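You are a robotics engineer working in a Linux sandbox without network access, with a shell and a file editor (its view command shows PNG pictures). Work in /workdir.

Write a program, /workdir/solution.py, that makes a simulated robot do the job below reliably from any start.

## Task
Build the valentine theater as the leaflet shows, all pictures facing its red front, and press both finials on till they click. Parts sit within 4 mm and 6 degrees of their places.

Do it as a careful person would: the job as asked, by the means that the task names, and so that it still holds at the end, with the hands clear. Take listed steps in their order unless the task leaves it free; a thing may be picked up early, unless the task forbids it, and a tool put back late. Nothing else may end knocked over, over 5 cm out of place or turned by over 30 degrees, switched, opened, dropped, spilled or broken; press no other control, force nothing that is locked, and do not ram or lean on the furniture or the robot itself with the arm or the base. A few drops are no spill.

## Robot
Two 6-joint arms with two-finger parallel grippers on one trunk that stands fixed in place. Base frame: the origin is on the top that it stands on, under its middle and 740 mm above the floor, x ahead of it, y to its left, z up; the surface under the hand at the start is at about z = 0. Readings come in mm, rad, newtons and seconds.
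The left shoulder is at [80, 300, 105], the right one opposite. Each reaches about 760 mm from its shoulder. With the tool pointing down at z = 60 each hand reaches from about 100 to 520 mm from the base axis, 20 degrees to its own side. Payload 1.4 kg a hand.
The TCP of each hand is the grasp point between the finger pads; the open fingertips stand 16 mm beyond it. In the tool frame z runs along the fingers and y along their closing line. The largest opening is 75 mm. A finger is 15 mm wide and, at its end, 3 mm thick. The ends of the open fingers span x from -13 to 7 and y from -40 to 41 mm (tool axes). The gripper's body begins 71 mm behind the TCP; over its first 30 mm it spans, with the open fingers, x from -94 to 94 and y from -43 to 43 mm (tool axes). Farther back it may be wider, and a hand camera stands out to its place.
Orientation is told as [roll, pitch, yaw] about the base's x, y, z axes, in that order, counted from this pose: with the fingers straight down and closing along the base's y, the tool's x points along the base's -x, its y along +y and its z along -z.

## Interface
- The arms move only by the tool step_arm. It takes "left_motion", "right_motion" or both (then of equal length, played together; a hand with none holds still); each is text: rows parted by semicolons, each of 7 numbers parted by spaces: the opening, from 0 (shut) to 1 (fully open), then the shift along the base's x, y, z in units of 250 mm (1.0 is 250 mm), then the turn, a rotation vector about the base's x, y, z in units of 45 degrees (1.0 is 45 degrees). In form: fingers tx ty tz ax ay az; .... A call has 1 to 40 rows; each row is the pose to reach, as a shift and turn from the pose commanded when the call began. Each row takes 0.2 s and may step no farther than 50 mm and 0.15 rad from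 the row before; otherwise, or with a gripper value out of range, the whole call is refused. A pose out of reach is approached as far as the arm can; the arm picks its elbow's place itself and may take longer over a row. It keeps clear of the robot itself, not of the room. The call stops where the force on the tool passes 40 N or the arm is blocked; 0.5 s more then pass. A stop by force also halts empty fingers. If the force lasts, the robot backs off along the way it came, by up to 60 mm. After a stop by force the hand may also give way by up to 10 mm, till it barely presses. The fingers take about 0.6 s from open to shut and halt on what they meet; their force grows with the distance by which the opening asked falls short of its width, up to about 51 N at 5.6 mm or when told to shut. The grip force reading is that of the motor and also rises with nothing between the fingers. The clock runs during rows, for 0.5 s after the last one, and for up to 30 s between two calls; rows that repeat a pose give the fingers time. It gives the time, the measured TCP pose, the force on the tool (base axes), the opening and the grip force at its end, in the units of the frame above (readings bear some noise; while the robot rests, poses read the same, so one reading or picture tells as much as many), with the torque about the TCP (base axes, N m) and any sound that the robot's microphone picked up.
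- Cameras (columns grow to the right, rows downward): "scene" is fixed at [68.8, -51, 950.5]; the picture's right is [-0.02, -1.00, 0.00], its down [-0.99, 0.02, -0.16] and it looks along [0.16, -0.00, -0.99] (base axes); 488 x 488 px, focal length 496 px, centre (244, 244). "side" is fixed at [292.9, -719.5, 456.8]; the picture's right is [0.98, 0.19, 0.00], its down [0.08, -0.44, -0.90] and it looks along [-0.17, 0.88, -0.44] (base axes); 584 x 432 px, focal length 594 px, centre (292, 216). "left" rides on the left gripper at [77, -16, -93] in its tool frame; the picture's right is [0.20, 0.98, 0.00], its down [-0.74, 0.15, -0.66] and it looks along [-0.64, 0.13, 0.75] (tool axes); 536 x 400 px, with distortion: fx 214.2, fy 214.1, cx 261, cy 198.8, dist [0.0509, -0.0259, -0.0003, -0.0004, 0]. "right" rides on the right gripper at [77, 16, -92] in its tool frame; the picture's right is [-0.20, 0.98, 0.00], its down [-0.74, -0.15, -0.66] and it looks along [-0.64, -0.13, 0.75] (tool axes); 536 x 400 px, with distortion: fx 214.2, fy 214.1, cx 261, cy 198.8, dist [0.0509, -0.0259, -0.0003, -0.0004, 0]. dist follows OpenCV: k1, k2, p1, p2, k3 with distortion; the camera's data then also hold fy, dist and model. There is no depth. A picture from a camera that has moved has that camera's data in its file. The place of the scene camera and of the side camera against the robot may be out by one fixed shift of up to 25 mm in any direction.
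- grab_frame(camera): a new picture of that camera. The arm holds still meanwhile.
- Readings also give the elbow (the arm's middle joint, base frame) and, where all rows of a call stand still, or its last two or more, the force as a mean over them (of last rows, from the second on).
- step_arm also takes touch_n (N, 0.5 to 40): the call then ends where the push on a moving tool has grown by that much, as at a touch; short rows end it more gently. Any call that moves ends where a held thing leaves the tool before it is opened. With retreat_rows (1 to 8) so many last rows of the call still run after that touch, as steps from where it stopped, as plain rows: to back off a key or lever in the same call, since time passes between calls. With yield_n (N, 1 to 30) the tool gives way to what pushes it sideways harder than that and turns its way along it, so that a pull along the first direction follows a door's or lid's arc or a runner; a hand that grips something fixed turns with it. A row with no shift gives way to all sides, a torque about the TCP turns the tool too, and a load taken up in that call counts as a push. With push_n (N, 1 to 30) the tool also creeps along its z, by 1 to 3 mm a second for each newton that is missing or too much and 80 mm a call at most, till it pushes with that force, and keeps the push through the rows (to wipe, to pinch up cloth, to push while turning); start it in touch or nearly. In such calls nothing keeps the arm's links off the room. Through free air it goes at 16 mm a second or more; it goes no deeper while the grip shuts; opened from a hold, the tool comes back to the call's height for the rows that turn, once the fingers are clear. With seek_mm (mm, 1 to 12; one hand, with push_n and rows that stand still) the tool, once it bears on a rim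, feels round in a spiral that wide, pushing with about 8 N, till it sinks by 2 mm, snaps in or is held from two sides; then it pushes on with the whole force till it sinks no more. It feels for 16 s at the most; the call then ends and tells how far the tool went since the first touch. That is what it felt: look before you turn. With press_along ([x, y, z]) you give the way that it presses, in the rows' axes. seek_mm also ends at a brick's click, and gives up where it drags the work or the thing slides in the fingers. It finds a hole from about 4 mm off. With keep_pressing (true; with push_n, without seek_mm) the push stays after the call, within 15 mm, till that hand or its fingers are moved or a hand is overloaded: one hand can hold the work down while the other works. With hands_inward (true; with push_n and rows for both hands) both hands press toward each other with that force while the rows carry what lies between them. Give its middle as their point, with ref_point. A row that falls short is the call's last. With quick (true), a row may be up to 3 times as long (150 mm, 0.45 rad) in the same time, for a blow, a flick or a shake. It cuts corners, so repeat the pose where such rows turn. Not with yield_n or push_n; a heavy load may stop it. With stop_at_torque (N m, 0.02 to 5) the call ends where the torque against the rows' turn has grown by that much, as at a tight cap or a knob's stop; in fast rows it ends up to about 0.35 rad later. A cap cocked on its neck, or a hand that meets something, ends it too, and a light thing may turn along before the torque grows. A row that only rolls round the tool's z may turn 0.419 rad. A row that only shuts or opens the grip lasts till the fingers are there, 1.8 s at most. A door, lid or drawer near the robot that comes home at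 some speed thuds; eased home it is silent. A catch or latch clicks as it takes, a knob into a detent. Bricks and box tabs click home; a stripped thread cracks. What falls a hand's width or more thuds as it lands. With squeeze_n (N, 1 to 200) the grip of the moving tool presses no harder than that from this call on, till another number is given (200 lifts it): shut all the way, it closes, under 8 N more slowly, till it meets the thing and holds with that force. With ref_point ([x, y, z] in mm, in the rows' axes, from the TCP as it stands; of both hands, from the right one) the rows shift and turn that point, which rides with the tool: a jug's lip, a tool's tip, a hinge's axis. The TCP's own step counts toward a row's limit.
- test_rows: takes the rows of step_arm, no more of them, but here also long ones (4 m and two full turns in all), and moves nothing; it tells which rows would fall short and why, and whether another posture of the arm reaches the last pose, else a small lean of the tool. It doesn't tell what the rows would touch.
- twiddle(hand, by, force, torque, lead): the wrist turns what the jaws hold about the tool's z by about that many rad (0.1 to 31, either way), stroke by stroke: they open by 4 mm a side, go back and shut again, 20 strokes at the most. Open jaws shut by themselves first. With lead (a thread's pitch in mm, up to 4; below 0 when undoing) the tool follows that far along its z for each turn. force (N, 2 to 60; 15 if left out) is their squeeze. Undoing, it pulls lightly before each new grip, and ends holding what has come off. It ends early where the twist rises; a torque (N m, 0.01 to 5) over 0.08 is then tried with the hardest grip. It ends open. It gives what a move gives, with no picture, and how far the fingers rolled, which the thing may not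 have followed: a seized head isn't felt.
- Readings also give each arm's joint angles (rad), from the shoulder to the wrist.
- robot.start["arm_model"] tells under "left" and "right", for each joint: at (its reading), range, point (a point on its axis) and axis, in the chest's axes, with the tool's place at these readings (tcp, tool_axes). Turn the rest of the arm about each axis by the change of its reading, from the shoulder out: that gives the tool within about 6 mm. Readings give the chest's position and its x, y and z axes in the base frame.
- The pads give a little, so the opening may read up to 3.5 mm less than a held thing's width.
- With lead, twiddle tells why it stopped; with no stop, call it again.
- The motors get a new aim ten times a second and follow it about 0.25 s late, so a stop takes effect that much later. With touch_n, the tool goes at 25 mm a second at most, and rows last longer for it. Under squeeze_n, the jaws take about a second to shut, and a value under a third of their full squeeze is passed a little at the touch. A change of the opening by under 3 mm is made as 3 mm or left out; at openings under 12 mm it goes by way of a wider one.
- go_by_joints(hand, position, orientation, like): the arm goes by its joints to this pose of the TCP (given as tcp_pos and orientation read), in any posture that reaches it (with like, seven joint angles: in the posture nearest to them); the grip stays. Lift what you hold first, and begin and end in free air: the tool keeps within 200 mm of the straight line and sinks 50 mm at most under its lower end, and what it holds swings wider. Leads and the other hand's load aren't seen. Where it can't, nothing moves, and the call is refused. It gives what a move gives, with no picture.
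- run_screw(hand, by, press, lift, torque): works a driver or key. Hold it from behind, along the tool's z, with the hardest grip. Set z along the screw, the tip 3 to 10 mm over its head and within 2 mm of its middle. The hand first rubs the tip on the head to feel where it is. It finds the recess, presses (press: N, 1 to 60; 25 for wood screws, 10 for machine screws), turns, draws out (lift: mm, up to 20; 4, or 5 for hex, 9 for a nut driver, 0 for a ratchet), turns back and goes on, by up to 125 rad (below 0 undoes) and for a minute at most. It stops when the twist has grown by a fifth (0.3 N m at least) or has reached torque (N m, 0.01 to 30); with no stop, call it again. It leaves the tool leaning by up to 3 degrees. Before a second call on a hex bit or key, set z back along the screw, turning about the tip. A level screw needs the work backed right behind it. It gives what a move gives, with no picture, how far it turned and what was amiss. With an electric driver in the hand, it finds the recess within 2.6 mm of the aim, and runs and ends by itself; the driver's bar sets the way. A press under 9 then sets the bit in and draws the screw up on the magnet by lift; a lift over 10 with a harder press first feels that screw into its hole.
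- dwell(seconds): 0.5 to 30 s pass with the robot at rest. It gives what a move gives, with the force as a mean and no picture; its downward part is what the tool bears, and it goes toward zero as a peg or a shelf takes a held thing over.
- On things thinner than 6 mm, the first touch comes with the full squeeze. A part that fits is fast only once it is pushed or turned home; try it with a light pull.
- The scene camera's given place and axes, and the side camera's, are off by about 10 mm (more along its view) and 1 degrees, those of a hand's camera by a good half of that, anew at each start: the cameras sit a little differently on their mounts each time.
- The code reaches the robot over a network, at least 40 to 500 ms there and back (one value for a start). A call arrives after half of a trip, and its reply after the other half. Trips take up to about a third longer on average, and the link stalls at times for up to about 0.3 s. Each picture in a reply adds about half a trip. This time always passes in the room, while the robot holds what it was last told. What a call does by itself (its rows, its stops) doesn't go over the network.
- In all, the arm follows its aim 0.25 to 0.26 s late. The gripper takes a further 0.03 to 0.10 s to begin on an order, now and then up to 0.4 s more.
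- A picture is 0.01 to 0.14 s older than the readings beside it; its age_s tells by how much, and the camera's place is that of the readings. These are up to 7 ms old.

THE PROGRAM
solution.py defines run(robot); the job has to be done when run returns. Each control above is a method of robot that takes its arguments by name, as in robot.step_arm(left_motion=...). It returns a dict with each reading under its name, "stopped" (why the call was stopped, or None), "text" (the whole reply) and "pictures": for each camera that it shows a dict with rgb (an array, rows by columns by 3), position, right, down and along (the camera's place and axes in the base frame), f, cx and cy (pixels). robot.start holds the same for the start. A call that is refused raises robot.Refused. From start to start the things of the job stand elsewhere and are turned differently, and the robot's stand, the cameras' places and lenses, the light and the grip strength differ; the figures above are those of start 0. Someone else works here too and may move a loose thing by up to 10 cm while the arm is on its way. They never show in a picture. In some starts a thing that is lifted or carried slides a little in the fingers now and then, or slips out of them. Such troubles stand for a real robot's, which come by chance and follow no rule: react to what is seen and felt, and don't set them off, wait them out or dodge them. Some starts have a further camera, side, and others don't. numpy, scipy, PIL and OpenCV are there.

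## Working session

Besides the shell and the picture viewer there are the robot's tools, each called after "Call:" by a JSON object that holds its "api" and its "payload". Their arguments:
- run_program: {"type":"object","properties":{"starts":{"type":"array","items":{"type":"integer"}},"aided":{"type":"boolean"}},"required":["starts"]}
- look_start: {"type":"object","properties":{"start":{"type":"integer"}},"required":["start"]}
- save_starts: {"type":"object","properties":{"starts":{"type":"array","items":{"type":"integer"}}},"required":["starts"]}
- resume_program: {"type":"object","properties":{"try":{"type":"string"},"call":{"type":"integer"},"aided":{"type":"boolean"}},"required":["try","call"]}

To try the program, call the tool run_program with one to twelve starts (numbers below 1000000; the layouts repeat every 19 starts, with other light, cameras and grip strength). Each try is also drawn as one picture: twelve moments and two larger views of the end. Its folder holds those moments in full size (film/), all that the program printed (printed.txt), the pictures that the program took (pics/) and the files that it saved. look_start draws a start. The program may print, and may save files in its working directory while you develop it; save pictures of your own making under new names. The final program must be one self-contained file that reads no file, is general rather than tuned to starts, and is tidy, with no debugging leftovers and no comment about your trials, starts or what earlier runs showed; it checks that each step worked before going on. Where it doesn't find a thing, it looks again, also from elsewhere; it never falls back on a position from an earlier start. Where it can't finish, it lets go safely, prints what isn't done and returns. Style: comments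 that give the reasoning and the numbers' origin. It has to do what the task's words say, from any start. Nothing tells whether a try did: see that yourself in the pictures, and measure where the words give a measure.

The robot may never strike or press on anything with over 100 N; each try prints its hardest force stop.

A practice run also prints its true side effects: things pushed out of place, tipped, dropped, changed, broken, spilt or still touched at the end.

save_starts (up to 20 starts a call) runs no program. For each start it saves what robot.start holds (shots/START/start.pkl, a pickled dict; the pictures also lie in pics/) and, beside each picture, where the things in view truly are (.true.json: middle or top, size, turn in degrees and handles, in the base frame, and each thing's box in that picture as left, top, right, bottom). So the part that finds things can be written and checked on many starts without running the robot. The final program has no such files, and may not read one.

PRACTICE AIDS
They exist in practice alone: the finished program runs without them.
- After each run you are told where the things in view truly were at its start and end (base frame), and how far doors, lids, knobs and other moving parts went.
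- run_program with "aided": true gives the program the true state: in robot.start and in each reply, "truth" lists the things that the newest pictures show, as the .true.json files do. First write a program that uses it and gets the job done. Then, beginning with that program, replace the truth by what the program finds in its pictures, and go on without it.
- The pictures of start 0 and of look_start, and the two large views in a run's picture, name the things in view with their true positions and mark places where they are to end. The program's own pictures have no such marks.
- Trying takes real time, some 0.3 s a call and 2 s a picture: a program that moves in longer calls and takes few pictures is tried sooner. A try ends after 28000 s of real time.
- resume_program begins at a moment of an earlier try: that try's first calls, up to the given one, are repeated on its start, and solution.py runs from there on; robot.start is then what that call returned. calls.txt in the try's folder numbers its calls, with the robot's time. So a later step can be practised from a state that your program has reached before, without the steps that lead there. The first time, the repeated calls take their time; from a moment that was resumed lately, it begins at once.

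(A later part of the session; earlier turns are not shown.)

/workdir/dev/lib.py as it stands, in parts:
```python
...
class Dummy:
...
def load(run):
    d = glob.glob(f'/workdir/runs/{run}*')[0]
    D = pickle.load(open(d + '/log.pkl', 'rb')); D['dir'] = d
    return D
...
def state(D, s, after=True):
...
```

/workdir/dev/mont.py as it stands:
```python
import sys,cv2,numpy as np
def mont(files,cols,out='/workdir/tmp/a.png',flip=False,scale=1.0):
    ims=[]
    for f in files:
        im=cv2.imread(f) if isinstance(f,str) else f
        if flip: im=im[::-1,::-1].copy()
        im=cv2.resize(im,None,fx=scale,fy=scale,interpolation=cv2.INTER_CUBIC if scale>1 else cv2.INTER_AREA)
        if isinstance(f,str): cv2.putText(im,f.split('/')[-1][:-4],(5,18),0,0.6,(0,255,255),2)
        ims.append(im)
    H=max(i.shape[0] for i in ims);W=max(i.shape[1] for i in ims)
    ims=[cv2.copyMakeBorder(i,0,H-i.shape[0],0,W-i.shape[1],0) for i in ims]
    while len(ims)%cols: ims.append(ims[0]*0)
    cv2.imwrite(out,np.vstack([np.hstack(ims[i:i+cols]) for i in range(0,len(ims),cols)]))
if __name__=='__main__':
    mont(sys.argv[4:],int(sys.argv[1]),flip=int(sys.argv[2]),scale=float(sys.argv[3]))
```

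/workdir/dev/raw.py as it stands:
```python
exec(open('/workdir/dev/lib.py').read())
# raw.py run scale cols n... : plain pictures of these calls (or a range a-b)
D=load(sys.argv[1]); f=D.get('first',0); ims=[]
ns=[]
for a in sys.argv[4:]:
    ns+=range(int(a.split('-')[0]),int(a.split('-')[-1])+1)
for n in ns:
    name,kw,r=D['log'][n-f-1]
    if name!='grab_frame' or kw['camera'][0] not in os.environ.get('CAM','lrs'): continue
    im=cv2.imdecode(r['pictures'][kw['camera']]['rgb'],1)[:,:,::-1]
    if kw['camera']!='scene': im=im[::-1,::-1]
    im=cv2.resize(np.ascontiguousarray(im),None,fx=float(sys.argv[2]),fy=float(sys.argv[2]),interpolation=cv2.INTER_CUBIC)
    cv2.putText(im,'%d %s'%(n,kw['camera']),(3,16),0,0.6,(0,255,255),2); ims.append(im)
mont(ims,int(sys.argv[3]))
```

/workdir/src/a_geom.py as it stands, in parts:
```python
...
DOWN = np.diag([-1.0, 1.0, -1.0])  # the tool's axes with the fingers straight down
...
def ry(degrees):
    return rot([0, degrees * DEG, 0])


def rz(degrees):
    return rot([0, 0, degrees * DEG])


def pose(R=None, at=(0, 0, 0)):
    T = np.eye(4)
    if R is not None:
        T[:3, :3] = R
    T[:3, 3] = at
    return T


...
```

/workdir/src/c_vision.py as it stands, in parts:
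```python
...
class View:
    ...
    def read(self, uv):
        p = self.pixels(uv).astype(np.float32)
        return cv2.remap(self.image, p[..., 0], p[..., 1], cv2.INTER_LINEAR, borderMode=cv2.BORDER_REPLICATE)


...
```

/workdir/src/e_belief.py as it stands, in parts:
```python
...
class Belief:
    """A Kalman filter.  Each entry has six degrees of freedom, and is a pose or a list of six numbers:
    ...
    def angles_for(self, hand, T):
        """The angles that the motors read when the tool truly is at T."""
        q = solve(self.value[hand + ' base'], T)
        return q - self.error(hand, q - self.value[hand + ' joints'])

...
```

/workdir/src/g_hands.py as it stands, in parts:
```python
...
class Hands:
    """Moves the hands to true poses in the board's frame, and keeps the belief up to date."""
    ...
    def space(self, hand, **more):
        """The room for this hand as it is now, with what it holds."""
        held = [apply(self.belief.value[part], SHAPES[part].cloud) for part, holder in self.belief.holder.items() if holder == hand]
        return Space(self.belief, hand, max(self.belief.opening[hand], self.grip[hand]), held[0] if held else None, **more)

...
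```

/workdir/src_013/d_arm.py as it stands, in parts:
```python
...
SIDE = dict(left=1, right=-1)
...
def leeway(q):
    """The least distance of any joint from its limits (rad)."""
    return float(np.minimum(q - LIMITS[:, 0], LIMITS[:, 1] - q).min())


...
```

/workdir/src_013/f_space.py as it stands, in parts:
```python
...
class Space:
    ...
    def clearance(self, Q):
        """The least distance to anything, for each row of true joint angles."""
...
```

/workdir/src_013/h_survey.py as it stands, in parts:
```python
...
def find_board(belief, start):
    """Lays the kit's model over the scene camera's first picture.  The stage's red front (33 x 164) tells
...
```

Call:
{"api": "run_program", "payload": {"starts": [14,17,18,33,36,37,23,27,34,21], "aided": true}}

```text
start 14: the program ran to its end; ended at 1123 s after 717 calls; force stops 0; side effects: none; picture: runs/015_start14/film.png
truly, at the start (base frame, mm): grooved side wall middle [417.0, 240.0, 76.0], turned -90.0 degrees; grooved side wall middle [417.0, 320.0, 76.0], turned -90.0 degrees; red scenery card middle [393.0, -105.0, 60.0], turned -90.0 degrees; pink scenery card middle [317.0, -105.0, 60.0], turned -90.0 degrees; green scenery card middle [469.0, -105.0, 60.0], turned -90.0 degrees; yellow scenery card middle [355.0, -105.0, 60.0], turned -90.0 degrees; blue scenery card middle [434.0, -105.0, 60.0], turned -90.0 degrees; theater roof middle [257.0, 290.0, 17.0], turned -90.0 degrees; gold heart crest middle [245.0, -172.0, 35.0], turned -90.0 degrees; cat actor figure middle [245.0, -98.0, 43.0], turned -90.0 degrees; gold finial middle [270.0, -35.0, 23.0], turned -90.0 degrees; gold finial middle [218.0, -35.0, 23.0], turned -90.0 degrees; theater stage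 middle [343.0, 90.0, 16.0], turned -90.0 degrees; theater board middle [345.0, 90.0, 10.0], turned -90.0 degrees; tea towel middle [343.0, 527.0, 22.0], its own corners [[479.0, 541.0, 1.0], [359.0, 589.0, 1.0], [216.0, 443.0, 1.0], [323.0, 580.0, 30.0]], 20% lying open; theater leaflet middle [610.0, 90.0, 133.0], turned -90.0 degrees
truly, at the end (base frame, mm): grooved side wall middle [356.0, 27.0, 82.0], turned 90.0 degrees; grooved side wall middle [356.0, 154.0, 82.0], turned -90.0 degrees; red scenery card middle [312.0, 91.0, 80.0], turned -90.0 degrees; pink scenery card middle [334.0, 91.0, 80.0], turned -90.0 degrees; green scenery card middle [356.0, 91.0, 80.0], turned -90.0 degrees; yellow scenery card middle [377.0, 91.0, 80.0], turned -90.0 degrees; blue scenery card middle [400.0, 91.0, 80.0], turned -90.0 degrees; theater roof middle [356.0, 91.0, 146.0], turned -90.0 degrees; gold heart crest middle [356.0, 90.0, 169.0], turned -90.0 degrees; cat actor figure middle [275.0, 59.0, 49.0], turned -90.0 degrees; gold finial middle [356.0, 157.0, 157.0], turned 127.0 degrees; gold finial middle [356.0, 24.0, 157.0], turned -95.0 degrees; tea towel middle [343.0, 527.0, 22.0], its own corners [[479.0, 541.0, 1.0], [359.0, 589.0, 1.0], [216.0, 443.0, 1.0], [323.0, 580.0, 30.0]], 20% lying open
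[514] TROUBLE the finial_a is not where it was seen
[717] DONE set()

start 17: the program ran to its end; ended at 1352 s after 834 calls; force stops 0; side effects: none; picture: runs/015_start17/film.png
truly, at the start (base frame, mm): grooved side wall middle [417.0, 190.0, 76.0], turned -90.0 degrees; grooved side wall middle [417.0, 270.0, 76.0], turned -90.0 degrees; red scenery card middle [393.0, -155.0, 60.0], turned -90.0 degrees; pink scenery card middle [317.0, -155.0, 60.0], turned -90.0 degrees; green scenery card middle [469.0, -155.0, 60.0], turned -90.0 degrees; yellow scenery card middle [355.0, -155.0, 60.0], turned -90.0 degrees; blue scenery card middle [434.0, -155.0, 60.0], turned -90.0 degrees; theater roof middle [257.0, 240.0, 17.0], turned -90.0 degrees; gold heart crest middle [245.0, -222.0, 35.0], turned -90.0 degrees; cat actor figure middle [245.0, -148.0, 43.0], turned -90.0 degrees; gold finial middle [270.0, -85.0, 23.0], turned -90.0 degrees; gold finial middle [218.0, -85.0, 23.0], turned -90.0 degrees; tea towel middle [343.0, 477.0, 22.0], its own corners [[479.0, 491.0, 1.0], [359.0, 539.0, 1.0], [216.0, 393.0, 1.0], [323.0, 530.0, 30.0]], 20% lying open; theater stage middle [343.0, 40.0, 16.0], turned -90.0 degrees; theater board middle [345.0, 40.0, 10.0], turned -90.0 degrees; theater leaflet middle [610.0, 40.0, 133.0], turned -90.0 degrees
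truly, at the end (base frame, mm): grooved side wall middle [355.0, -23.0, 82.0], turned 90.0 degrees; grooved side wall middle [355.0, 104.0, 82.0], turned -90.0 degrees; red scenery card middle [311.0, 41.0, 80.0], turned -90.0 degrees; pink scenery card middle [333.0, 41.0, 80.0], turned -90.0 degrees; green scenery card middle [355.0, 41.0, 80.0], turned -90.0 degrees; yellow scenery card middle [377.0, 41.0, 80.0], turned -90.0 degrees; blue scenery card middle [399.0, 41.0, 80.0], turned -90.0 degrees; theater roof middle [354.0, 41.0, 146.0], turned -90.0 degrees; gold heart crest middle [354.0, 41.0, 169.0], turned -90.0 degrees; cat actor figure middle [275.0, 10.0, 49.0], turned -90.0 degrees; gold finial middle [355.0, 107.0, 157.0], turned -84.0 degrees; gold finial middle [355.0, -26.0, 157.0], turned -59.0 degrees; tea towel middle [343.0, 477.0, 22.0], its own corners [[479.0, 491.0, 1.0], [359.0, 539.0, 1.0], [216.0, 393.0, 1.0], [323.0, 530.0, 30.0]], 20% lying open
[36] TROUBLE as the wall_a is held, its place is out of reach
[38] TROUBLE as the wall_a is held, its place is out of reach
[40] TROUBLE as the wall_a is held, its place is out of reach
[834] DONE set()

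start 18: the program ran to its end; ended at 1183 s after 706 calls; force stops 0; side effects: none; picture: runs/015_start18/film.png
truly, at the start (base frame, mm): grooved side wall middle [367.0, 140.0, 76.0], turned -90.0 degrees; grooved side wall middle [367.0, 220.0, 76.0], turned -90.0 degrees; red scenery card middle [343.0, -205.0, 60.0], turned -90.0 degrees; pink scenery card middle [267.0, -205.0, 60.0], turned -90.0 degrees; green scenery card middle [419.0, -205.0, 60.0], turned -90.0 degrees; yellow scenery card middle [305.0, -205.0, 60.0], turned -90.0 degrees; blue scenery card middle [384.0, -205.0, 60.0], turned -90.0 degrees; theater roof middle [207.0, 190.0, 17.0], turned -90.0 degrees; gold heart crest middle [195.0, -272.0, 35.0], turned -90.0 degrees; cat actor figure middle [195.0, -198.0, 43.0], turned -90.0 degrees; gold finial middle [220.0, -135.0, 23.0], turned -90.0 degrees; gold finial middle [168.0, -135.0, 23.0], turned -90.0 degrees; tea towel middle [293.0, 427.0, 22.0], its own corners [[429.0, 441.0, 1.0], [309.0, 489.0, 1.0], [166.0, 343.0, 1.0], [273.0, 480.0, 30.0]], 20% lying open; theater stage middle [293.0, -10.0, 16.0], turned -90.0 degrees; theater board middle [295.0, -10.0, 10.0], turned -90.0 degrees; theater leaflet middle [560.0, -10.0, 133.0], turned -90.0 degrees
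truly, at the end (base frame, mm): grooved side wall middle [305.0, -74.0, 82.0], turned 90.0 degrees; grooved side wall middle [305.0, 54.0, 82.0], turned -90.0 degrees; red scenery card middle [261.0, -10.0, 80.0], turned -90.0 degrees; pink scenery card middle [283.0, -10.0, 80.0], turned -90.0 degrees; green scenery card middle [305.0, -10.0, 80.0], turned -90.0 degrees; yellow scenery card middle [327.0, -11.0, 80.0], turned -90.0 degrees; blue scenery card middle [349.0, -11.0, 80.0], turned -90.0 degrees; theater roof middle [305.0, -10.0, 146.0], turned -90.0 degrees; gold heart crest middle [305.0, -10.0, 169.0], turned -90.0 degrees; cat actor figure middle [225.0, -41.0, 49.0], turned -90.0 degrees; gold finial middle [305.0, 57.0, 157.0], turned -70.0 degrees; gold finial middle [305.0, -76.0, 157.0], turned -178.0 degrees; tea towel middle [293.0, 427.0, 22.0], its own corners [[429.0, 441.0, 1.0], [309.0, 489.0, 1.0], [166.0, 343.0, 1.0], [273.0, 480.0, 30.0]], 20% lying open
[706] DONE set()

start 33: the program ran to its end; ended at 1213 s after 745 calls; force stops 0; side effects: none; picture: runs/015_start33/film.png
truly, at the start (base frame, mm): grooved side wall middle [417.0, 240.0, 76.0], turned -90.0 degrees; grooved side wall middle [417.0, 320.0, 76.0], turned -90.0 degrees; red scenery card middle [393.0, -105.0, 60.0], turned -90.0 degrees; pink scenery card middle [317.0, -105.0, 60.0], turned -90.0 degrees; green scenery card middle [469.0, -105.0, 60.0], turned -90.0 degrees; yellow scenery card middle [355.0, -105.0, 60.0], turned -90.0 degrees; blue scenery card middle [434.0, -105.0, 60.0], turned -90.0 degrees; theater roof middle [257.0, 290.0, 17.0], turned -90.0 degrees; gold heart crest middle [245.0, -172.0, 35.0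], turned -90.0 degrees; cat actor figure middle [245.0, -98.0, 43.0], turned -90.0 degrees; gold finial middle [270.0, -35.0, 23.0], turned -90.0 degrees; gold finial middle [218.0, -35.0, 23.0], turned -90.0 degrees; theater stage middle [343.0, 90.0, 16.0], turned -90.0 degrees; theater board middle [345.0, 90.0, 10.0], turned -90.0 degrees; tea towel middle [343.0, 527.0, 22.0], its own corners [[479.0, 541.0, 1.0], [359.0, 589.0, 1.0], [216.0, 443.0, 1.0], [323.0, 580.0, 30.0]], 20% lying open; theater leaflet middle [610.0, 90.0, 133.0], turned -90.0 degrees
truly, at the end (base frame, mm): grooved side wall middle [356.0, 26.0, 82.0], turned 90.0 degrees; grooved side wall middle [356.0, 154.0, 82.0], turned -90.0 degrees; red scenery card middle [311.0, 90.0, 80.0], turned -90.0 degrees; pink scenery card middle [334.0, 91.0, 80.0], turned -90.0 degrees; green scenery card middle [356.0, 91.0, 80.0], turned -90.0 degrees; yellow scenery card middle [378.0, 91.0, 80.0], turned -90.0 degrees; blue scenery card middle [399.0, 91.0, 80.0], turned -90.0 degrees; theater roof middle [356.0, 90.0, 146.0], turned -90.0 degrees; gold heart crest middle [356.0, 90.0, 169.0], turned -90.0 degrees; cat actor figure middle [275.0, 58.0, 49.0], turned -90.0 degrees; gold finial middle [356.0, 156.0, 157.0], turned -178.0 degrees; gold finial middle [356.0, 24.0, 157.0], turned -162.0 degrees; tea towel middle [343.0, 527.0, 22.0], its own corners [[479.0, 541.0, 1.0], [359.0, 589.0, 1.0], [216.0, 443.0, 1.0], [323.0, 580.0, 30.0]], 20% lying open
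[559] TROUBLE the finial_a is not where it was seen
[745] DONE set()

start 36: the program ran to its end; ended at 1095 s after 695 calls; force stops 0; side effects: none; picture: runs/015_start36/film.png
truly, at the start (base frame, mm): grooved side wall middle [417.0, 190.0, 76.0], turned -90.0 degrees; grooved side wall middle [417.0, 270.0, 76.0], turned -90.0 degrees; red scenery card middle [393.0, -155.0, 60.0], turned -90.0 degrees; pink scenery card middle [317.0, -155.0, 60.0], turned -90.0 degrees; green scenery card middle [469.0, -155.0, 60.0], turned -90.0 degrees; yellow scenery card middle [355.0, -155.0, 60.0], turned -90.0 degrees; blue scenery card middle [434.0, -155.0, 60.0], turned -90.0 degrees; theater roof middle [257.0, 240.0, 17.0], turned -90.0 degrees; gold heart crest middle [245.0, -222.0, 35.0], turned -90.0 degrees; cat actor figure middle [245.0, -148.0, 43.0], turned -90.0 degrees; gold finial middle [270.0, -85.0, 23.0], turned -90.0 degrees; gold finial middle [218.0, -85.0, 23.0], turned -90.0 degrees; tea towel middle [343.0, 477.0, 22.0], its own corners [[479.0, 491.0, 1.0], [359.0, 539.0, 1.0], [216.0, 393.0, 1.0], [323.0, 530.0, 30.0]], 20% lying open; theater stage middle [343.0, 40.0, 16.0], turned -90.0 degrees; theater board middle [345.0, 40.0, 10.0], turned -90.0 degrees; theater leaflet middle [610.0, 40.0, 133.0], turned -90.0 degrees
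truly, at the end (base frame, mm): grooved side wall middle [355.0, -24.0, 82.0], turned 90.0 degrees; grooved side wall middle [355.0, 104.0, 82.0], turned -90.0 degrees; red scenery card middle [312.0, 41.0, 80.0], turned -90.0 degrees; pink scenery card middle [334.0, 41.0, 80.0], turned -90.0 degrees; green scenery card middle [356.0, 41.0, 80.0], turned -90.0 degrees; yellow scenery card middle [377.0, 41.0, 80.0], turned -90.0 degrees; blue scenery card middle [400.0, 41.0, 80.0], turned -90.0 degrees; theater roof middle [356.0, 40.0, 146.0], turned -90.0 degrees; gold heart crest middle [356.0, 41.0, 169.0], turned -90.0 degrees; cat actor figure middle [275.0, 9.0, 49.0], turned -90.0 degrees; gold finial middle [355.0, 107.0, 157.0], turned -88.0 degrees; gold finial middle [355.0, -26.0, 157.0], turned -168.0 degrees; tea towel middle [343.0, 477.0, 22.0], its own corners [[479.0, 491.0, 1.0], [359.0, 539.0, 1.0], [216.0, 393.0, 1.0], [323.0, 530.0, 30.0]], 20% lying open
[101] STOP left hand out of reach, approached as far as the arm can row 16 (row 16: the arm can't take that pose from this posture; short by 7.0 mm and 0.017 rad)
[101] TROUBLE the left hand was stopped: out of reach
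[695] DONE set()

start 37: the program ran to its end; ended at 1360 s after 722 calls; force stops 0; side effects: none; picture: runs/015_start37/film.png
truly, at the start (base frame, mm): grooved side wall middle [367.0, 140.0, 76.0], turned -90.0 degrees; grooved side wall middle [367.0, 220.0, 76.0], turned -90.0 degrees; red scenery card middle [343.0, -205.0, 60.0], turned -90.0 degrees; pink scenery card middle [267.0, -205.0, 60.0], turned -90.0 degrees; green scenery card middle [419.0, -205.0, 60.0], turned -90.0 degrees; yellow scenery card middle [305.0, -205.0, 60.0], turned -90.0 degrees; blue scenery card middle [384.0, -205.0, 60.0], turned -90.0 degrees; theater roof middle [207.0, 190.0, 17.0], turned -90.0 degrees; gold heart crest middle [195.0, -272.0, 35.0], turned -90.0 degrees; cat actor figure middle [195.0, -198.0, 43.0], turned -90.0 degrees; gold finial middle [220.0, -135.0, 23.0], turned -90.0 degrees; gold finial middle [168.0, -135.0, 23.0], turned -90.0 degrees; tea towel middle [293.0, 427.0, 22.0], its own corners [[429.0, 441.0, 1.0], [309.0, 489.0, 1.0], [166.0, 343.0, 1.0], [273.0, 480.0, 30.0]], 20% lying open; theater stage middle [293.0, -10.0, 16.0], turned -90.0 degrees; theater board middle [295.0, -10.0, 10.0], turned -90.0 degrees; theater leaflet middle [560.0, -10.0, 133.0], turned -90.0 degrees
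truly, at the end (base frame, mm): grooved side wall middle [305.0, -73.0, 82.0], turned 90.0 degrees; grooved side wall middle [305.0, 54.0, 82.0], turned -90.0 degrees; red scenery card middle [261.0, -10.0, 80.0], turned -90.0 degrees; pink scenery card middle [283.0, -10.0, 80.0], turned -90.0 degrees; green scenery card middle [305.0, -10.0, 80.0], turned -90.0 degrees; yellow scenery card middle [327.0, -10.0, 80.0], turned -90.0 degrees; blue scenery card middle [349.0, -10.0, 80.0], turned -90.0 degrees; theater roof middle [306.0, -10.0, 146.0], turned -90.0 degrees; gold heart crest middle [306.0, -10.0, 169.0], turned -90.0 degrees; cat actor figure middle [225.0, -41.0, 49.0], turned -90.0 degrees; gold finial middle [305.0, 56.0, 157.0], turned 165.0 degrees; gold finial middle [305.0, -76.0, 157.0], turned -70.0 degrees; tea towel middle [293.0, 427.0, 22.0], its own corners [[429.0, 441.0, 1.0], [309.0, 489.0, 1.0], [166.0, 343.0, 1.0], [273.0, 480.0, 30.0]], 20% lying open
[504] TROUBLE the finial_a is not where it was seen
[722] DONE set()

start 23: the program ran to its end; ended at 1223 s after 815 calls; force stops 0; side effects: none; picture: runs/015_start23/film.png
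truly, at the start (base frame, mm): grooved side wall middle [417.0, 240.0, 76.0], turned -90.0 degrees; grooved side wall middle [417.0, 320.0, 76.0], turned -90.0 degrees; red scenery card middle [393.0, -105.0, 60.0], turned -90.0 degrees; pink scenery card middle [317.0, -105.0, 60.0], turned -90.0 degrees; green scenery card middle [470.0, -105.0, 60.0], turned -90.0 degrees; yellow scenery card middle [355.0, -105.0, 60.0], turned -90.0 degrees; blue scenery card middle [434.0, -105.0, 60.0], turned -90.0 degrees; theater roof middle [209.0, 326.0, 17.0], turned -82.0 degrees; gold heart crest middle [245.0, -172.0, 35.0], turned -90.0 degrees; cat actor figure middle [245.0, -98.0, 43.0], turned -90.0 degrees; gold finial middle [257.0, -59.0, 16.0], turned -98.0 degrees; gold finial middle [218.0, -35.0, 23.0], turned -90.0 degrees; theater stage middle [343.0, 90.0, 16.0], turned -90.0 degrees; theater board middle [345.0, 90.0, 10.0], turned -90.0 degrees; tea towel middle [343.0, 527.0, 22.0], its own corners [[479.0, 541.0, 1.0], [359.0, 589.0, 1.0], [216.0, 443.0, 1.0], [323.0, 580.0, 30.0]], 20% lying open; theater leaflet middle [610.0, 90.0, 133.0], turned -90.0 degrees
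truly, at the end (base frame, mm): grooved side wall middle [355.0, 27.0, 82.0], turned 90.0 degrees; grooved side wall middle [355.0, 154.0, 82.0], turned -90.0 degrees; red scenery card middle [311.0, 91.0, 80.0], turned -90.0 degrees; pink scenery card middle [333.0, 91.0, 80.0], turned -90.0 degrees; green scenery card middle [355.0, 91.0, 80.0], turned -90.0 degrees; yellow scenery card middle [377.0, 91.0, 80.0], turned -90.0 degrees; blue scenery card middle [399.0, 91.0, 80.0], turned -90.0 degrees; theater roof middle [355.0, 91.0, 146.0], turned -90.0 degrees; gold heart crest middle [355.0, 91.0, 169.0], turned -90.0 degrees; cat actor figure middle [275.0, 59.0, 49.0], turned -91.0 degrees; gold finial middle [355.0, 156.0, 157.0], turned -149.0 degrees; gold finial middle [355.0, 24.0, 157.0], turned -94.0 degrees; tea towel middle [343.0, 527.0, 22.0], its own corners [[479.0, 541.0, 1.0], [359.0, 589.0, 1.0], [216.0, 443.0, 1.0], [323.0, 580.0, 30.0]], 20% lying open
[557] TROUBLE the roof is not where it was seen
[815] DONE set()

start 27: the program ran to its end; ended at 1340 s after 778 calls; force stops 0; side effects: none; picture: runs/015_start27/film.png
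truly, at the start (base frame, mm): grooved side wall middle [417.0, 90.0, 76.0], turned -90.0 degrees; grooved side wall middle [417.0, 170.0, 76.0], turned -90.0 degrees; red scenery card middle [393.0, -255.0, 60.0], turned -90.0 degrees; pink scenery card middle [317.0, -255.0, 60.0], turned -90.0 degrees; green scenery card middle [469.0, -255.0, 60.0], turned -90.0 degrees; yellow scenery card middle [355.0, -255.0, 60.0], turned -90.0 degrees; blue scenery card middle [434.0, -255.0, 60.0], turned -90.0 degrees; theater roof middle [257.0, 140.0, 17.0], turned -90.0 degrees; gold heart crest middle [245.0, -322.0, 35.0], turned -90.0 degrees; cat actor figure middle [245.0, -248.0, 43.0], turned -90.0 degrees; gold finial middle [272.0, -202.0, 16.0], turned 134.0 degrees; gold finial middle [218.0, -185.0, 23.0], turned -90.0 degrees; tea towel middle [343.0, 377.0, 22.0], its own corners [[479.0, 391.0, 1.0], [359.0, 439.0, 1.0], [216.0, 293.0, 1.0], [323.0, 430.0, 30.0]], 20% lying open; theater stage middle [343.0, -60.0, 16.0], turned -90.0 degrees; theater board middle [345.0, -60.0, 10.0], turned -90.0 degrees; theater leaflet middle [610.0, -60.0, 133.0], turned -90.0 degrees
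truly, at the end (base frame, mm): grooved side wall middle [355.0, -124.0, 82.0], turned 90.0 degrees; grooved side wall middle [355.0, 4.0, 82.0], turned -90.0 degrees; red scenery card middle [311.0, -61.0, 80.0], turned -90.0 degrees; pink scenery card middle [333.0, -61.0, 80.0], turned -90.0 degrees; green scenery card middle [355.0, -61.0, 80.0], turned -90.0 degrees; yellow scenery card middle [377.0, -60.0, 80.0], turned -90.0 degrees; blue scenery card middle [399.0, -60.0, 80.0], turned -90.0 degrees; theater roof middle [355.0, -61.0, 146.0], turned -90.0 degrees; gold heart crest middle [355.0, -61.0, 169.0], turned -90.0 degrees; cat actor figure middle [275.0, -91.0, 49.0], turned -90.0 degrees; gold finial middle [355.0, 6.0, 157.0], turned -154.0 degrees; gold finial middle [355.0, -126.0, 157.0], turned -57.0 degrees; tea towel middle [343.0, 377.0, 22.0], its own corners [[479.0, 391.0, 1.0], [359.0, 439.0, 1.0], [216.0, 293.0, 1.0], [323.0, 430.0, 30.0]], 20% lying open
[499] TROUBLE as the finial_a is held, its place is out of reach
[501] TROUBLE as the finial_a is held, its place is out of reach
[503] TROUBLE as the finial_a is held, its place is out of reach
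[505] TROUBLE as the finial_a is held, its place is out of reach
[507] TROUBLE as the finial_a is held, its place is out of reach
[508] STOP stopped stopped in row 14 (left hand): the force on the tool changed by as much as was asked; the commanded pose now lies on the row's line, as far along as the tool got
[509] TROUBLE the finial_a could not be put back
[778] DONE set()

start 34: the program ran to its end; ended at 1274 s after 706 calls; force stops 0; side effects: none; picture: runs/015_start34/film.png
truly, at the start (base frame, mm): grooved side wall middle [417.0, 190.0, 76.0], turned -90.0 degrees; grooved side wall middle [417.0, 270.0, 76.0], turned -90.0 degrees; red scenery card middle [393.0, -155.0, 60.0], turned -90.0 degrees; pink scenery card middle [317.0, -155.0, 60.0], turned -90.0 degrees; green scenery card middle [469.0, -155.0, 60.0], turned -90.0 degrees; yellow scenery card middle [355.0, -155.0, 60.0], turned -90.0 degrees; blue scenery card middle [434.0, -155.0, 60.0], turned -90.0 degrees; theater roof middle [257.0, 240.0, 17.0], turned -90.0 degrees; gold heart crest middle [245.0, -222.0, 35.0], turned -90.0 degrees; cat actor figure middle [245.0, -148.0, 43.0], turned -90.0 degrees; gold finial middle [270.0, -85.0, 23.0], turned -90.0 degrees; gold finial middle [218.0, -85.0, 23.0], turned -90.0 degrees; tea towel middle [343.0, 477.0, 22.0], its own corners [[479.0, 491.0, 1.0], [359.0, 539.0, 1.0], [216.0, 393.0, 1.0], [323.0, 530.0, 30.0]], 20% lying open; theater stage middle [343.0, 40.0, 16.0], turned -90.0 degrees; theater board middle [345.0, 40.0, 10.0], turned -90.0 degrees; theater leaflet middle [610.0, 40.0, 133.0], turned -90.0 degrees
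truly, at the end (base frame, mm): grooved side wall middle [355.0, -23.0, 82.0], turned 90.0 degrees; grooved side wall middle [355.0, 105.0, 82.0], turned -90.0 degrees; red scenery card middle [311.0, 40.0, 80.0], turned -90.0 degrees; pink scenery card middle [333.0, 40.0, 80.0], turned -90.0 degrees; green scenery card middle [355.0, 40.0, 80.0], turned -90.0 degrees; yellow scenery card middle [377.0, 41.0, 80.0], turned -90.0 degrees; blue scenery card middle [399.0, 41.0, 80.0], turned -90.0 degrees; theater roof middle [355.0, 41.0, 146.0], turned -90.0 degrees; gold heart crest middle [355.0, 41.0, 169.0], turned -90.0 degrees; cat actor figure middle [275.0, 10.0, 49.0], turned -91.0 degrees; gold finial middle [355.0, 108.0, 157.0], turned -86.0 degrees; gold finial middle [355.0, -25.0, 157.0], turned -167.0 degrees; tea towel middle [343.0, 477.0, 22.0], its own corners [[479.0, 491.0, 1.0], [359.0, 539.0, 1.0], [216.0, 393.0, 1.0], [323.0, 530.0, 30.0]], 20% lying open
[706] DONE set()

start 21: the program ran to its end; ended at 66 s after 19 calls; force stops 0; side effects: none; picture: runs/015_start21/film.png
truly, at the start (base frame, mm): grooved side wall middle [571.0, 193.0, 76.0], turned -135.0 degrees; grooved side wall middle [627.0, 250.0, 76.0], turned -135.0 degrees; red scenery card middle [310.0, -34.0, 60.0], turned -135.0 degrees; pink scenery card middle [256.0, 20.0, 60.0], turned -135.0 degrees; green scenery card middle [364.0, -88.0, 60.0], turned -135.0 degrees; yellow scenery card middle [283.0, -7.0, 60.0], turned -135.0 degrees; blue scenery card middle [339.0, -63.0, 60.0], turned -135.0 degrees; theater roof middle [464.0, 431.0, 16.0], turned 119.0 degrees; gold heart crest middle [158.0, 23.0, 35.0], turned -135.0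 degrees; cat actor figure middle [210.0, 76.0, 43.0], turned -135.0 degrees; gold finial middle [272.0, 103.0, 23.0], turned -135.0 degrees; gold finial middle [235.0, 139.0, 23.0], turned -135.0 degrees; theater stage middle [412.0, 139.0, 16.0], turned -135.0 degrees; theater board middle [414.0, 138.0, 10.0], turned -135.0 degrees; tea towel middle [721.0, 448.0, 22.0], its own corners [[828.0, 362.0, 1.0], [777.0, 481.0, 1.0], [572.0, 478.0, 1.0], [745.0, 500.0, 30.0]], 20% lying open; theater leaflet middle [601.0, -49.0, 133.0], turned -135.0 degrees
truly, at the end (base frame, mm): grooved side wall middle [571.0, 193.0, 76.0], turned -135.0 degrees; grooved side wall middle [627.0, 250.0, 76.0], turned -135.0 degrees; red scenery card middle [310.0, -34.0, 60.0], turned -135.0 degrees; pink scenery card middle [256.0, 20.0, 60.0], turned -135.0 degrees; green scenery card middle [364.0, -88.0, 60.0], turned -135.0 degrees; yellow scenery card middle [283.0, -7.0, 60.0], turned -135.0 degrees; blue scenery card middle [339.0, -63.0, 60.0], turned -135.0 degrees; theater roof middle [464.0, 431.0, 16.0], turned 119.0 degrees; gold heart crest middle [158.0, 23.0, 35.0], turned -135.0 degrees; cat actor figure middle [210.0, 76.0, 43.0], turned -135.0 degrees; gold finial middle [272.0, 103.0, 23.0], turned -135.0 degrees; gold finial middle [235.0, 139.0, 23.0], turned -135.0 degrees; theater stage middle [412.0, 139.0, 16.0], turned -135.0 degrees; theater board middle [414.0, 138.0, 10.0], turned -135.0 degrees; theater leaflet middle [601.0, -49.0, 133.0], turned -135.0 degrees
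Traceback (most recent call last):
  File "solution.py", line 1508, in prepare
    self.park(hand)
    ~~~~~~~~~^^^^^^
  File "solution.py", line 1514, in park
    self.hands.travel(hand, T)
    ~~~~~~~~~~~~~~~~~^^^^^^^^^
  File "solution.py", line 1035, in travel
    raise Trouble(f'no free way for the {hand} hand')
<run_path>.Trouble: no free way for the right hand
```

```bash
cd /workdir && cat > dev/t37.py <<'E'
exec(open('/workdir/dev/lib.py').read())
D=load('015_start21')
for s in D['states']: print(s['n'],s['cams'],s['names'] and 'fingers',np.round(s['fit'][s['cams'][0]],2))
s=D['states'][-1]; b,vs=state(D,s)
H=Hands.__new__(Hands); H.belief=b; H.grip=dict(left=75,right=75)
b2=Belief(); Hands(Dummy(D['start']),b2); origin=find_board(b2,D['start'])
print(origin, b.value['right base'],b.value['left base'])
for hand in SIDE:
    T = origin @ pose(rz(25 * SIDE[hand]) @ ry(-40) @ DOWN, (300, 460 * SIDE[hand], 280))
    q=b.angles_for(hand,T); sp=H.space(hand)
    print(hand,T[:3,3],q,leeway(q),sp.clearance(q),b.angles[hand],sp.clearance(b.angles[hand]))
E
python3 dev/t37.py; python3 dev/raw.py 015_start21 0.6 4 1-19; head -44 runs/015_start17/said.txt | cut -c1-200
```

```text
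4 ['left camera'] fingers [  0.7 103. ]
4 ['left camera'] None [  0.66 527.  ]
6 ['left camera'] fingers [  0.71 104.  ]
6 ['left camera'] None [  0.63 855.  ]
8 ['left camera'] fingers [ 0.77 99.  ]
8 ['left camera'] None [  0.63 698.  ]
10 ['left camera'] fingers [ 0.74 97.  ]
10 ['left camera'] None [  0.48 782.  ]
13 ['right camera'] fingers [ 0.7 87. ]
13 ['right camera'] None [  0.6 765. ]
15 ['right camera'] fingers [ 0.81 83.  ]
15 ['right camera'] None [  0.66 539.  ]
17 ['right camera'] fingers [ 0.85 98.  ]
17 ['right camera'] None [  0.68 514.  ]
19 ['right camera'] fingers [ 0.76 72.  ]
19 ['right camera'] None [  0.73 839.  ]
[[   0.7    -0.71    0.   -184.16]
 [   0.71    0.7     0.   -396.14]
 [   0.      0.      1.      0.  ]
 [   0.      0.      0.      1.  ]] [[   0.71   -0.7    -0.01   64.93]
 [   0.7     0.71   -0.01 -558.08]
 [   0.02    0.      1.    103.45]
 [   0.      0.      0.      1.  ]] [[   0.7    -0.71   -0.01 -353.29]
 [   0.71    0.7    -0.02 -125.08]
 [   0.02    0.      1.    101.01]
 [   0.      0.      0.      1.  ]]
left [-299.32  140.83  280.  ] [ 0.62 -0.29  1.52  1.16  0.1   0.13] 0.3789669072220141 [63.17] [ 0.62 -0.3   1.53  1.15  0.1   0.13] [62.13]
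right [ 353.66 -507.26  280.  ] [-0.65 -0.22  1.48  1.19 -0.11 -0.2 ] 0.34955100300532904 [0.] [ 0.88  0.9   0.66  1.35 -0.03  1.56] [33.36]
[23] spot roof scene camera 0.97 [-88.4  198.91   6.  ] 0 
[23] spot finial_a scene camera 0.79 [ -74.2 -125.8    6. ] 0 
[23] spot finial_b scene camera 0.75 [-126.97 -125.      6.  ] 0 
[23] mark wall_a
[23] PLAN wall_a right hd0 t70 at(0, 0, 106) 0 False (array([109.86,  46.61]), 102)
[26] approach wall_a [  0.47 105.  ] [ 0.05 -0.06 -0.01  0.03 -0.01  0.01]
[32] approach wall_a [  0.53 122.  ] [ 0.05 -0.07 -0.01  0.01 -0.   -0.03]
[34] width 12.6 54.7 [0.3, -0.8, 0.2] [-0.   -0.44  0.02 -0.    0.01  0.01]
[36] lifted 22 [  0.48 115.  ] [-0.31 -0.22  0.7  -0.03 -0.36 -0.06] 12.6
[36] bring 0.0 0
[36] TROUBLE as the wall_a is held, its place is out of reach
[38] lifted 2 [  0.47 114.  ] [-0.13 -0.    0.31 -0.02 -0.15  0.02] 12.6
[38] bring 0.0 0
[38] TROUBLE as the wall_a is held, its place is out of reach
[40] lifted 2 [  0.46 114.  ] [-0.09 -0.04  0.09 -0.01 -0.07 -0.02] 12.6
[40] bring 0.0 0
[40] TROUBLE as the wall_a is held, its place is out of reach
[42] lifted 2 [  0.45 113.  ] [-0.09 -0.07  0.09  0.01 -0.07 -0.04] 12.6
[42] bring 2 0
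[44] mark wall_a over
[51] check [  0.56 163.  ] moved [-1.04 -0.14 -0.49  0.05  0.15 -0.02] since taken [-1.65 -0.47  0.7 ]
[51] hover [ 0. -0.  0.] off [-1.15 -0.01  0.29 -0.2   0.37 -0.04]
[60] feel False [(11.5, -0.5, -1.1), (10.5, -0.3, -2.3), (7.9, -1.7, -1.4), (4.8, -3.6, -1.4), (4.9, -2.3, 0.0), (3.5, -2.5, -0.1)] max 0.0 [ 0.25 -1.1   3.45 -0.35  0.11 -0.1 ]
[66] feel True [(0.0, -2.4, -0.4), (0.0, -0.9, 1.0), (-0.2, 0.3, 0.4), (-0.5, 1.5, -0.5), (-0.8, 2.7, 1.5), (-1.2, 3.8, 3.7)] max 3.7 [ 2.07 -0.98 -1.23  0.15 -0.48 -0.39]
[71] left wall_a [  0.55 137.  ] [ 0.21 -0.89  0.02  0.05 -0.03 -0.4 ]
[75] mark wall_a
[75] PLAN wall_a left hd0 t50 at(0, 0, 106) 0 False (array([113.4 ,  34.53]), -93)
[77] approach wall_a [  0.5 187. ] [ 0.01 -0.01 -0.09 -0.03 -0.01  0.05]
[80] approach wall_a [  0.5 159. ] [-0.3   0.   -0.   -0.    0.2  -0.01]
[84] width 12.6 54.9 [1.5, -0.4, 1.4] [-0.57 -0.33 -0.68  0.07 -0.12  0.04]
[86] lifted 22 [  0.65 170.  ] [ 0.69 -0.16 -0.25  0.16  0.32 -0.12] 12.6
[86] bring 1.86 0
[89] mark wall_a over
[97] check [  0.72 353.  ] moved [-0.67  0.4   0.34 -0.14 -0.39  0.11] since taken [0.02 0.24 0.09]
[97] hover [0. 0. 0.] off [ 1.1  -0.96  2.49 -0.62 -0.29  0.02]
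[105] feel True [(10.0, 1.5, -0.6), (5.4, -0.1, -1.3), (4.5, 0.5, -0.6), (2.1, -0.4, -1.0), (0.6, -0.4, -1.0), (0.0, 0.5, 1.6), (-0.4, 1.6, 2.7), (-0.0, 3.5, 4.2)] max 4.2 [-1.64 -0.86 -0.04  0.04  0.
[110] left wall_a [  0.67 331.  ] [-0.15 -0.58  0.22  0.1   0.01  0.03]
[113] mark wall_a
[113] PLAN wall_a right hd180 t40 at(0, 0, 106) 0 False None
[115] approach wall_a [  0.36 103.  ] [-0.01  0.05  0.    0.08 -0.04  0.02]
[121] approach wall_a [  0.26 102.  ] [ 0.02  0.02  0.01  0.03 -0.02  0.07]
[125] width 12.6 54.5 [-1.0, -0.3, 0.2] [ 0.59  0.82  0.04 -0.19  0.2  -0.12]
[127] lifted 10 [  0.35 129.  ] [ 0.59  0.51  0.86 -0.43 -0.2   0.15] 12.6
[127] bring 2 0
```

View /workdir/runs/015_start21/pics/000_scene.png

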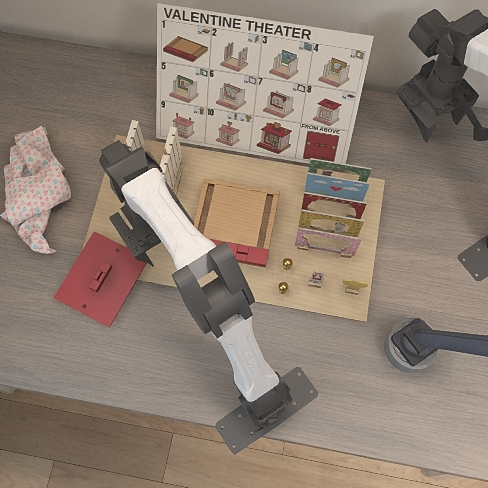

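```bash
cd /workdir && grep -h "PLAN wall_a" runs/015_*/said.txt runs/013_*/said.txt | awk '{print $4,$5,$6,$7,$8,$9,$12,$13,$14,$15,$16}' | sort | uniq -c | sort -k2 | head -50; echo; awk '/^\[(9[0-9]|10[0-9]|11[0-9])\]/' runs/015_start36/said.txt | cut -c1-200; echo; awk '/^\[(48[0-9]|49[0-9]|50[0-9]|51[0-9]|52[0-9])\]/' runs/015_start27/said.txt | cut -c1-200
```

```text
      1 left hd0 t40 at(0, 0, 106) (array([-113.72, 70.11]), -84)  
      1 left hd0 t40 at(0, 0, 106) (array([-121.49, -84.07]), -104)  
      1 left hd0 t40 at(0, 0, 106) (array([-126.16, 41.68]), -74)  
      1 left hd0 t40 at(0, 0, 106) (array([-141.57, -6.64]), -90)  
      1 left hd0 t40 at(0, 0, 106) (array([112.13, -53.59]), -82)  
      1 left hd0 t40 at(0, 0, 106) (array([113.92, -30.13]), -87)  
      1 left hd0 t50 at(0, 0, 106) (array([113.4 , 34.53]), -93) 
      2 left hd0 t60 at(0, 0, 106) (array([118.89, -43.99]), -99)  
      1 left hd0 t60 at(0, 0, 106) (array([126.03, 32.26]), -102)  
      1 left hd0 t60 at(20, 0, 106) (array([131.44, 15.58]), -103)  
      1 left hd0 t70 at(0, 0, 106) (array([125.26, -8.22]), -103)  
      1 left hd0 t70 at(20, 0, 106) (array([131.05, -37.49]), -102)  
      8 left hd180 t40 at(0, 0, 106) None    
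      1 left hd180 t60 at(0, 0, 106) None    
      1 left hd180 t70 at(-20, 0, 106) None    
      2 left hd180 t70 at(0, 0, 106) None    
      1 right hd0 t40 at(0, 0, 106) (array([108.3 , -42.12]), 82) 
      1 right hd0 t60 at(0, 0, 106) (array([-141.55, 12.24]), 88)  
      1 right hd0 t60 at(0, 0, 106) (array([134.42, 138.44]), 88)  
      2 right hd0 t70 at(0, 0, 106) (array([-141.55, 12.24]), 88)  
      1 right hd0 t70 at(0, 0, 106) (array([109.86, 46.61]), 102)  
      1 right hd0 t70 at(0, 0, 106) (array([127.64, 65.54]), 84)  
      2 right hd0 t70 at(0, 0, 106) (array([128.25, 53.99]), 92)  
      1 right hd180 t20 at(0, 0, 106) None    
      8 right hd180 t40 at(0, 0, 106) None    
      3 right hd180 t40 at(20, 0, 106) None    

[92] feel True [(8.6, 1.7, 0.6), (5.3, 1.3, -0.4), (3.3, 0.8, -0.9), (1.7, 0.7, -0.2), (0.5, 1.0, 0.5), (0.5, 2.5, 3.6)] max 3.6 [ 0.82  0.61  0.49 -0.04 -0.3   0.13]
[97] left wall_a [  0.43 204.  ] [ 0.22  0.11  0.26  0.01  0.02 -0.03]
[97] cpu 33
[100] mark wall_b
[100] PLAN wall_b left hd0 t40 at(0, 0, 106) 0 False None
[101] STOP left hand out of reach, approached as far as the arm can row 16 (row 16: the arm can't take that pose from this posture; short by 7.0 mm and 0.017 rad)
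[101] TROUBLE the left hand was stopped: out of reach
[103] mark wall_b
[103] PLAN wall_b left hd0 t40 at(0, 0, 106) 0 False None
[105] approach wall_b [  0.61 181.  ] [-0.   -0.01  0.03  0.   -0.01 -0.02]
[108] approach wall_b [  0.58 203.  ] [ 0.02 -0.06  0.05 -0.   -0.    0.07]
[111] width 12.6 54.8 [-1.0, -0.4, 0.7] [ 0.31 -0.34  0.04 -0.03 -0.02 -0.01]
[113] lifted 22 [  0.64 199.  ] [-0.54 -0.51 -0.56  0.5  -0.12 -0.04] 12.6
[113] bring 2 0
[115] mark wall_b over

[480] feel True [(9.5, -0.1, -0.2), (6.8, 0.2, 0.5), (3.7, -0.3, 0.5), (2.2, -0.3, 0.2), (1.3, 0.3, 0.4), (1.1, 1.6, 3.4)] max 3.4 [-0.21  0.95  1.07  0.2  -0.06  0.2 ]
[485] left roof [  0.66 236.  ] [ 0.13  0.08  0.19 -0.05 -0.05  0.09]
[485] cpu 131
[488] mark finial_a
[488] PLAN finial_a left hd3 t115 at(0, 0, 24.4) 0 True (array([-91.94, 150.78]), -149)
[491] approach finial_a [ 0.51 37.  ] [-0.13  0.1  -0.02 -0.02  0.01  0.09]
[491] spot? finial_a left camera stays 0.44 shown 1.00 best 0.44 True
[495] approach finial_a [ 0.52 36.  ] [-0.11  0.11 -0.01 -0.02  0.01 -0.01]
[495] spot? finial_a left camera stays 0.33 shown 1.00 best 0.33 True
[497] width 18.6 53.1 [-0.4, -1.1, -0.1] [-0.77 -0.05 -0.23  0.02 -0.4   0.26]
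[499] lifted 10 [ 0.55 31.  ] [  4.2   -4.8   -0.94  -0.37   1.43 -14.58] 18.6
[499] bring 0.0 0
[499] TROUBLE as the finial_a is held, its place is out of reach
[501] lifted 2 [ 0.49 31.  ] [ 0.19 -0.09 -0.43 -0.23  0.28 -0.04] 18.6
[501] bring 0.0 0
[501] TROUBLE as the finial_a is held, its place is out of reach
[503] lifted 2 [ 0.49 31.  ] [ 0.14 -0.03 -0.26  0.1   0.16 -0.17] 18.6
[503] bring 0.0 0
[503] TROUBLE as the finial_a is held, its place is out of reach
[505] lifted 2 [ 0.46 28.  ] [ 0.03 -0.06 -0.08  0.14  0.08 -0.21] 18.6
[505] bring 0.0 0
[505] TROUBLE as the finial_a is held, its place is out of reach
[507] lifted 2 [ 0.52 29.  ] [-0.01  0.01 -0.03  0.06  0.06 -0.04] 18.6
[507] bring 0.0 0
[507] TROUBLE as the finial_a is held, its place is out of reach
[508] STOP stopped stopped in row 14 (left hand): the force on the tool changed by as much as was asked; the commanded pose now lies on the row's line, as far along as the tool got
[509] TROUBLE the finial_a could not be put back
[513] mark finial_a
[513] PLAN finial_a right hd180 t60 at(0, 0, 24.4) 0 True (array([-75.28, 251.  ]), -92)
[515] approach finial_a [ 0.43 27.  ] [-0.1   0.06 -0.43 -0.56  0.01  1.43]
[518] approach finial_a [ 0.36 27.  ] [ 0.25  0.37 -0.16  0.14 -0.23 -0.17]
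[520] width 19.2 53.2 [1.2, 0.9, -0.1] [-0.01 -0.58 -0.47  0.31 -0.21  0.18]
[522] lifted 14 [ 0.41 17.  ] [-0.68  0.16 -1.13  0.33 -2.52 -1.22] 19.2
[522] bring 1.32 0
[526] mark finial_a over
```

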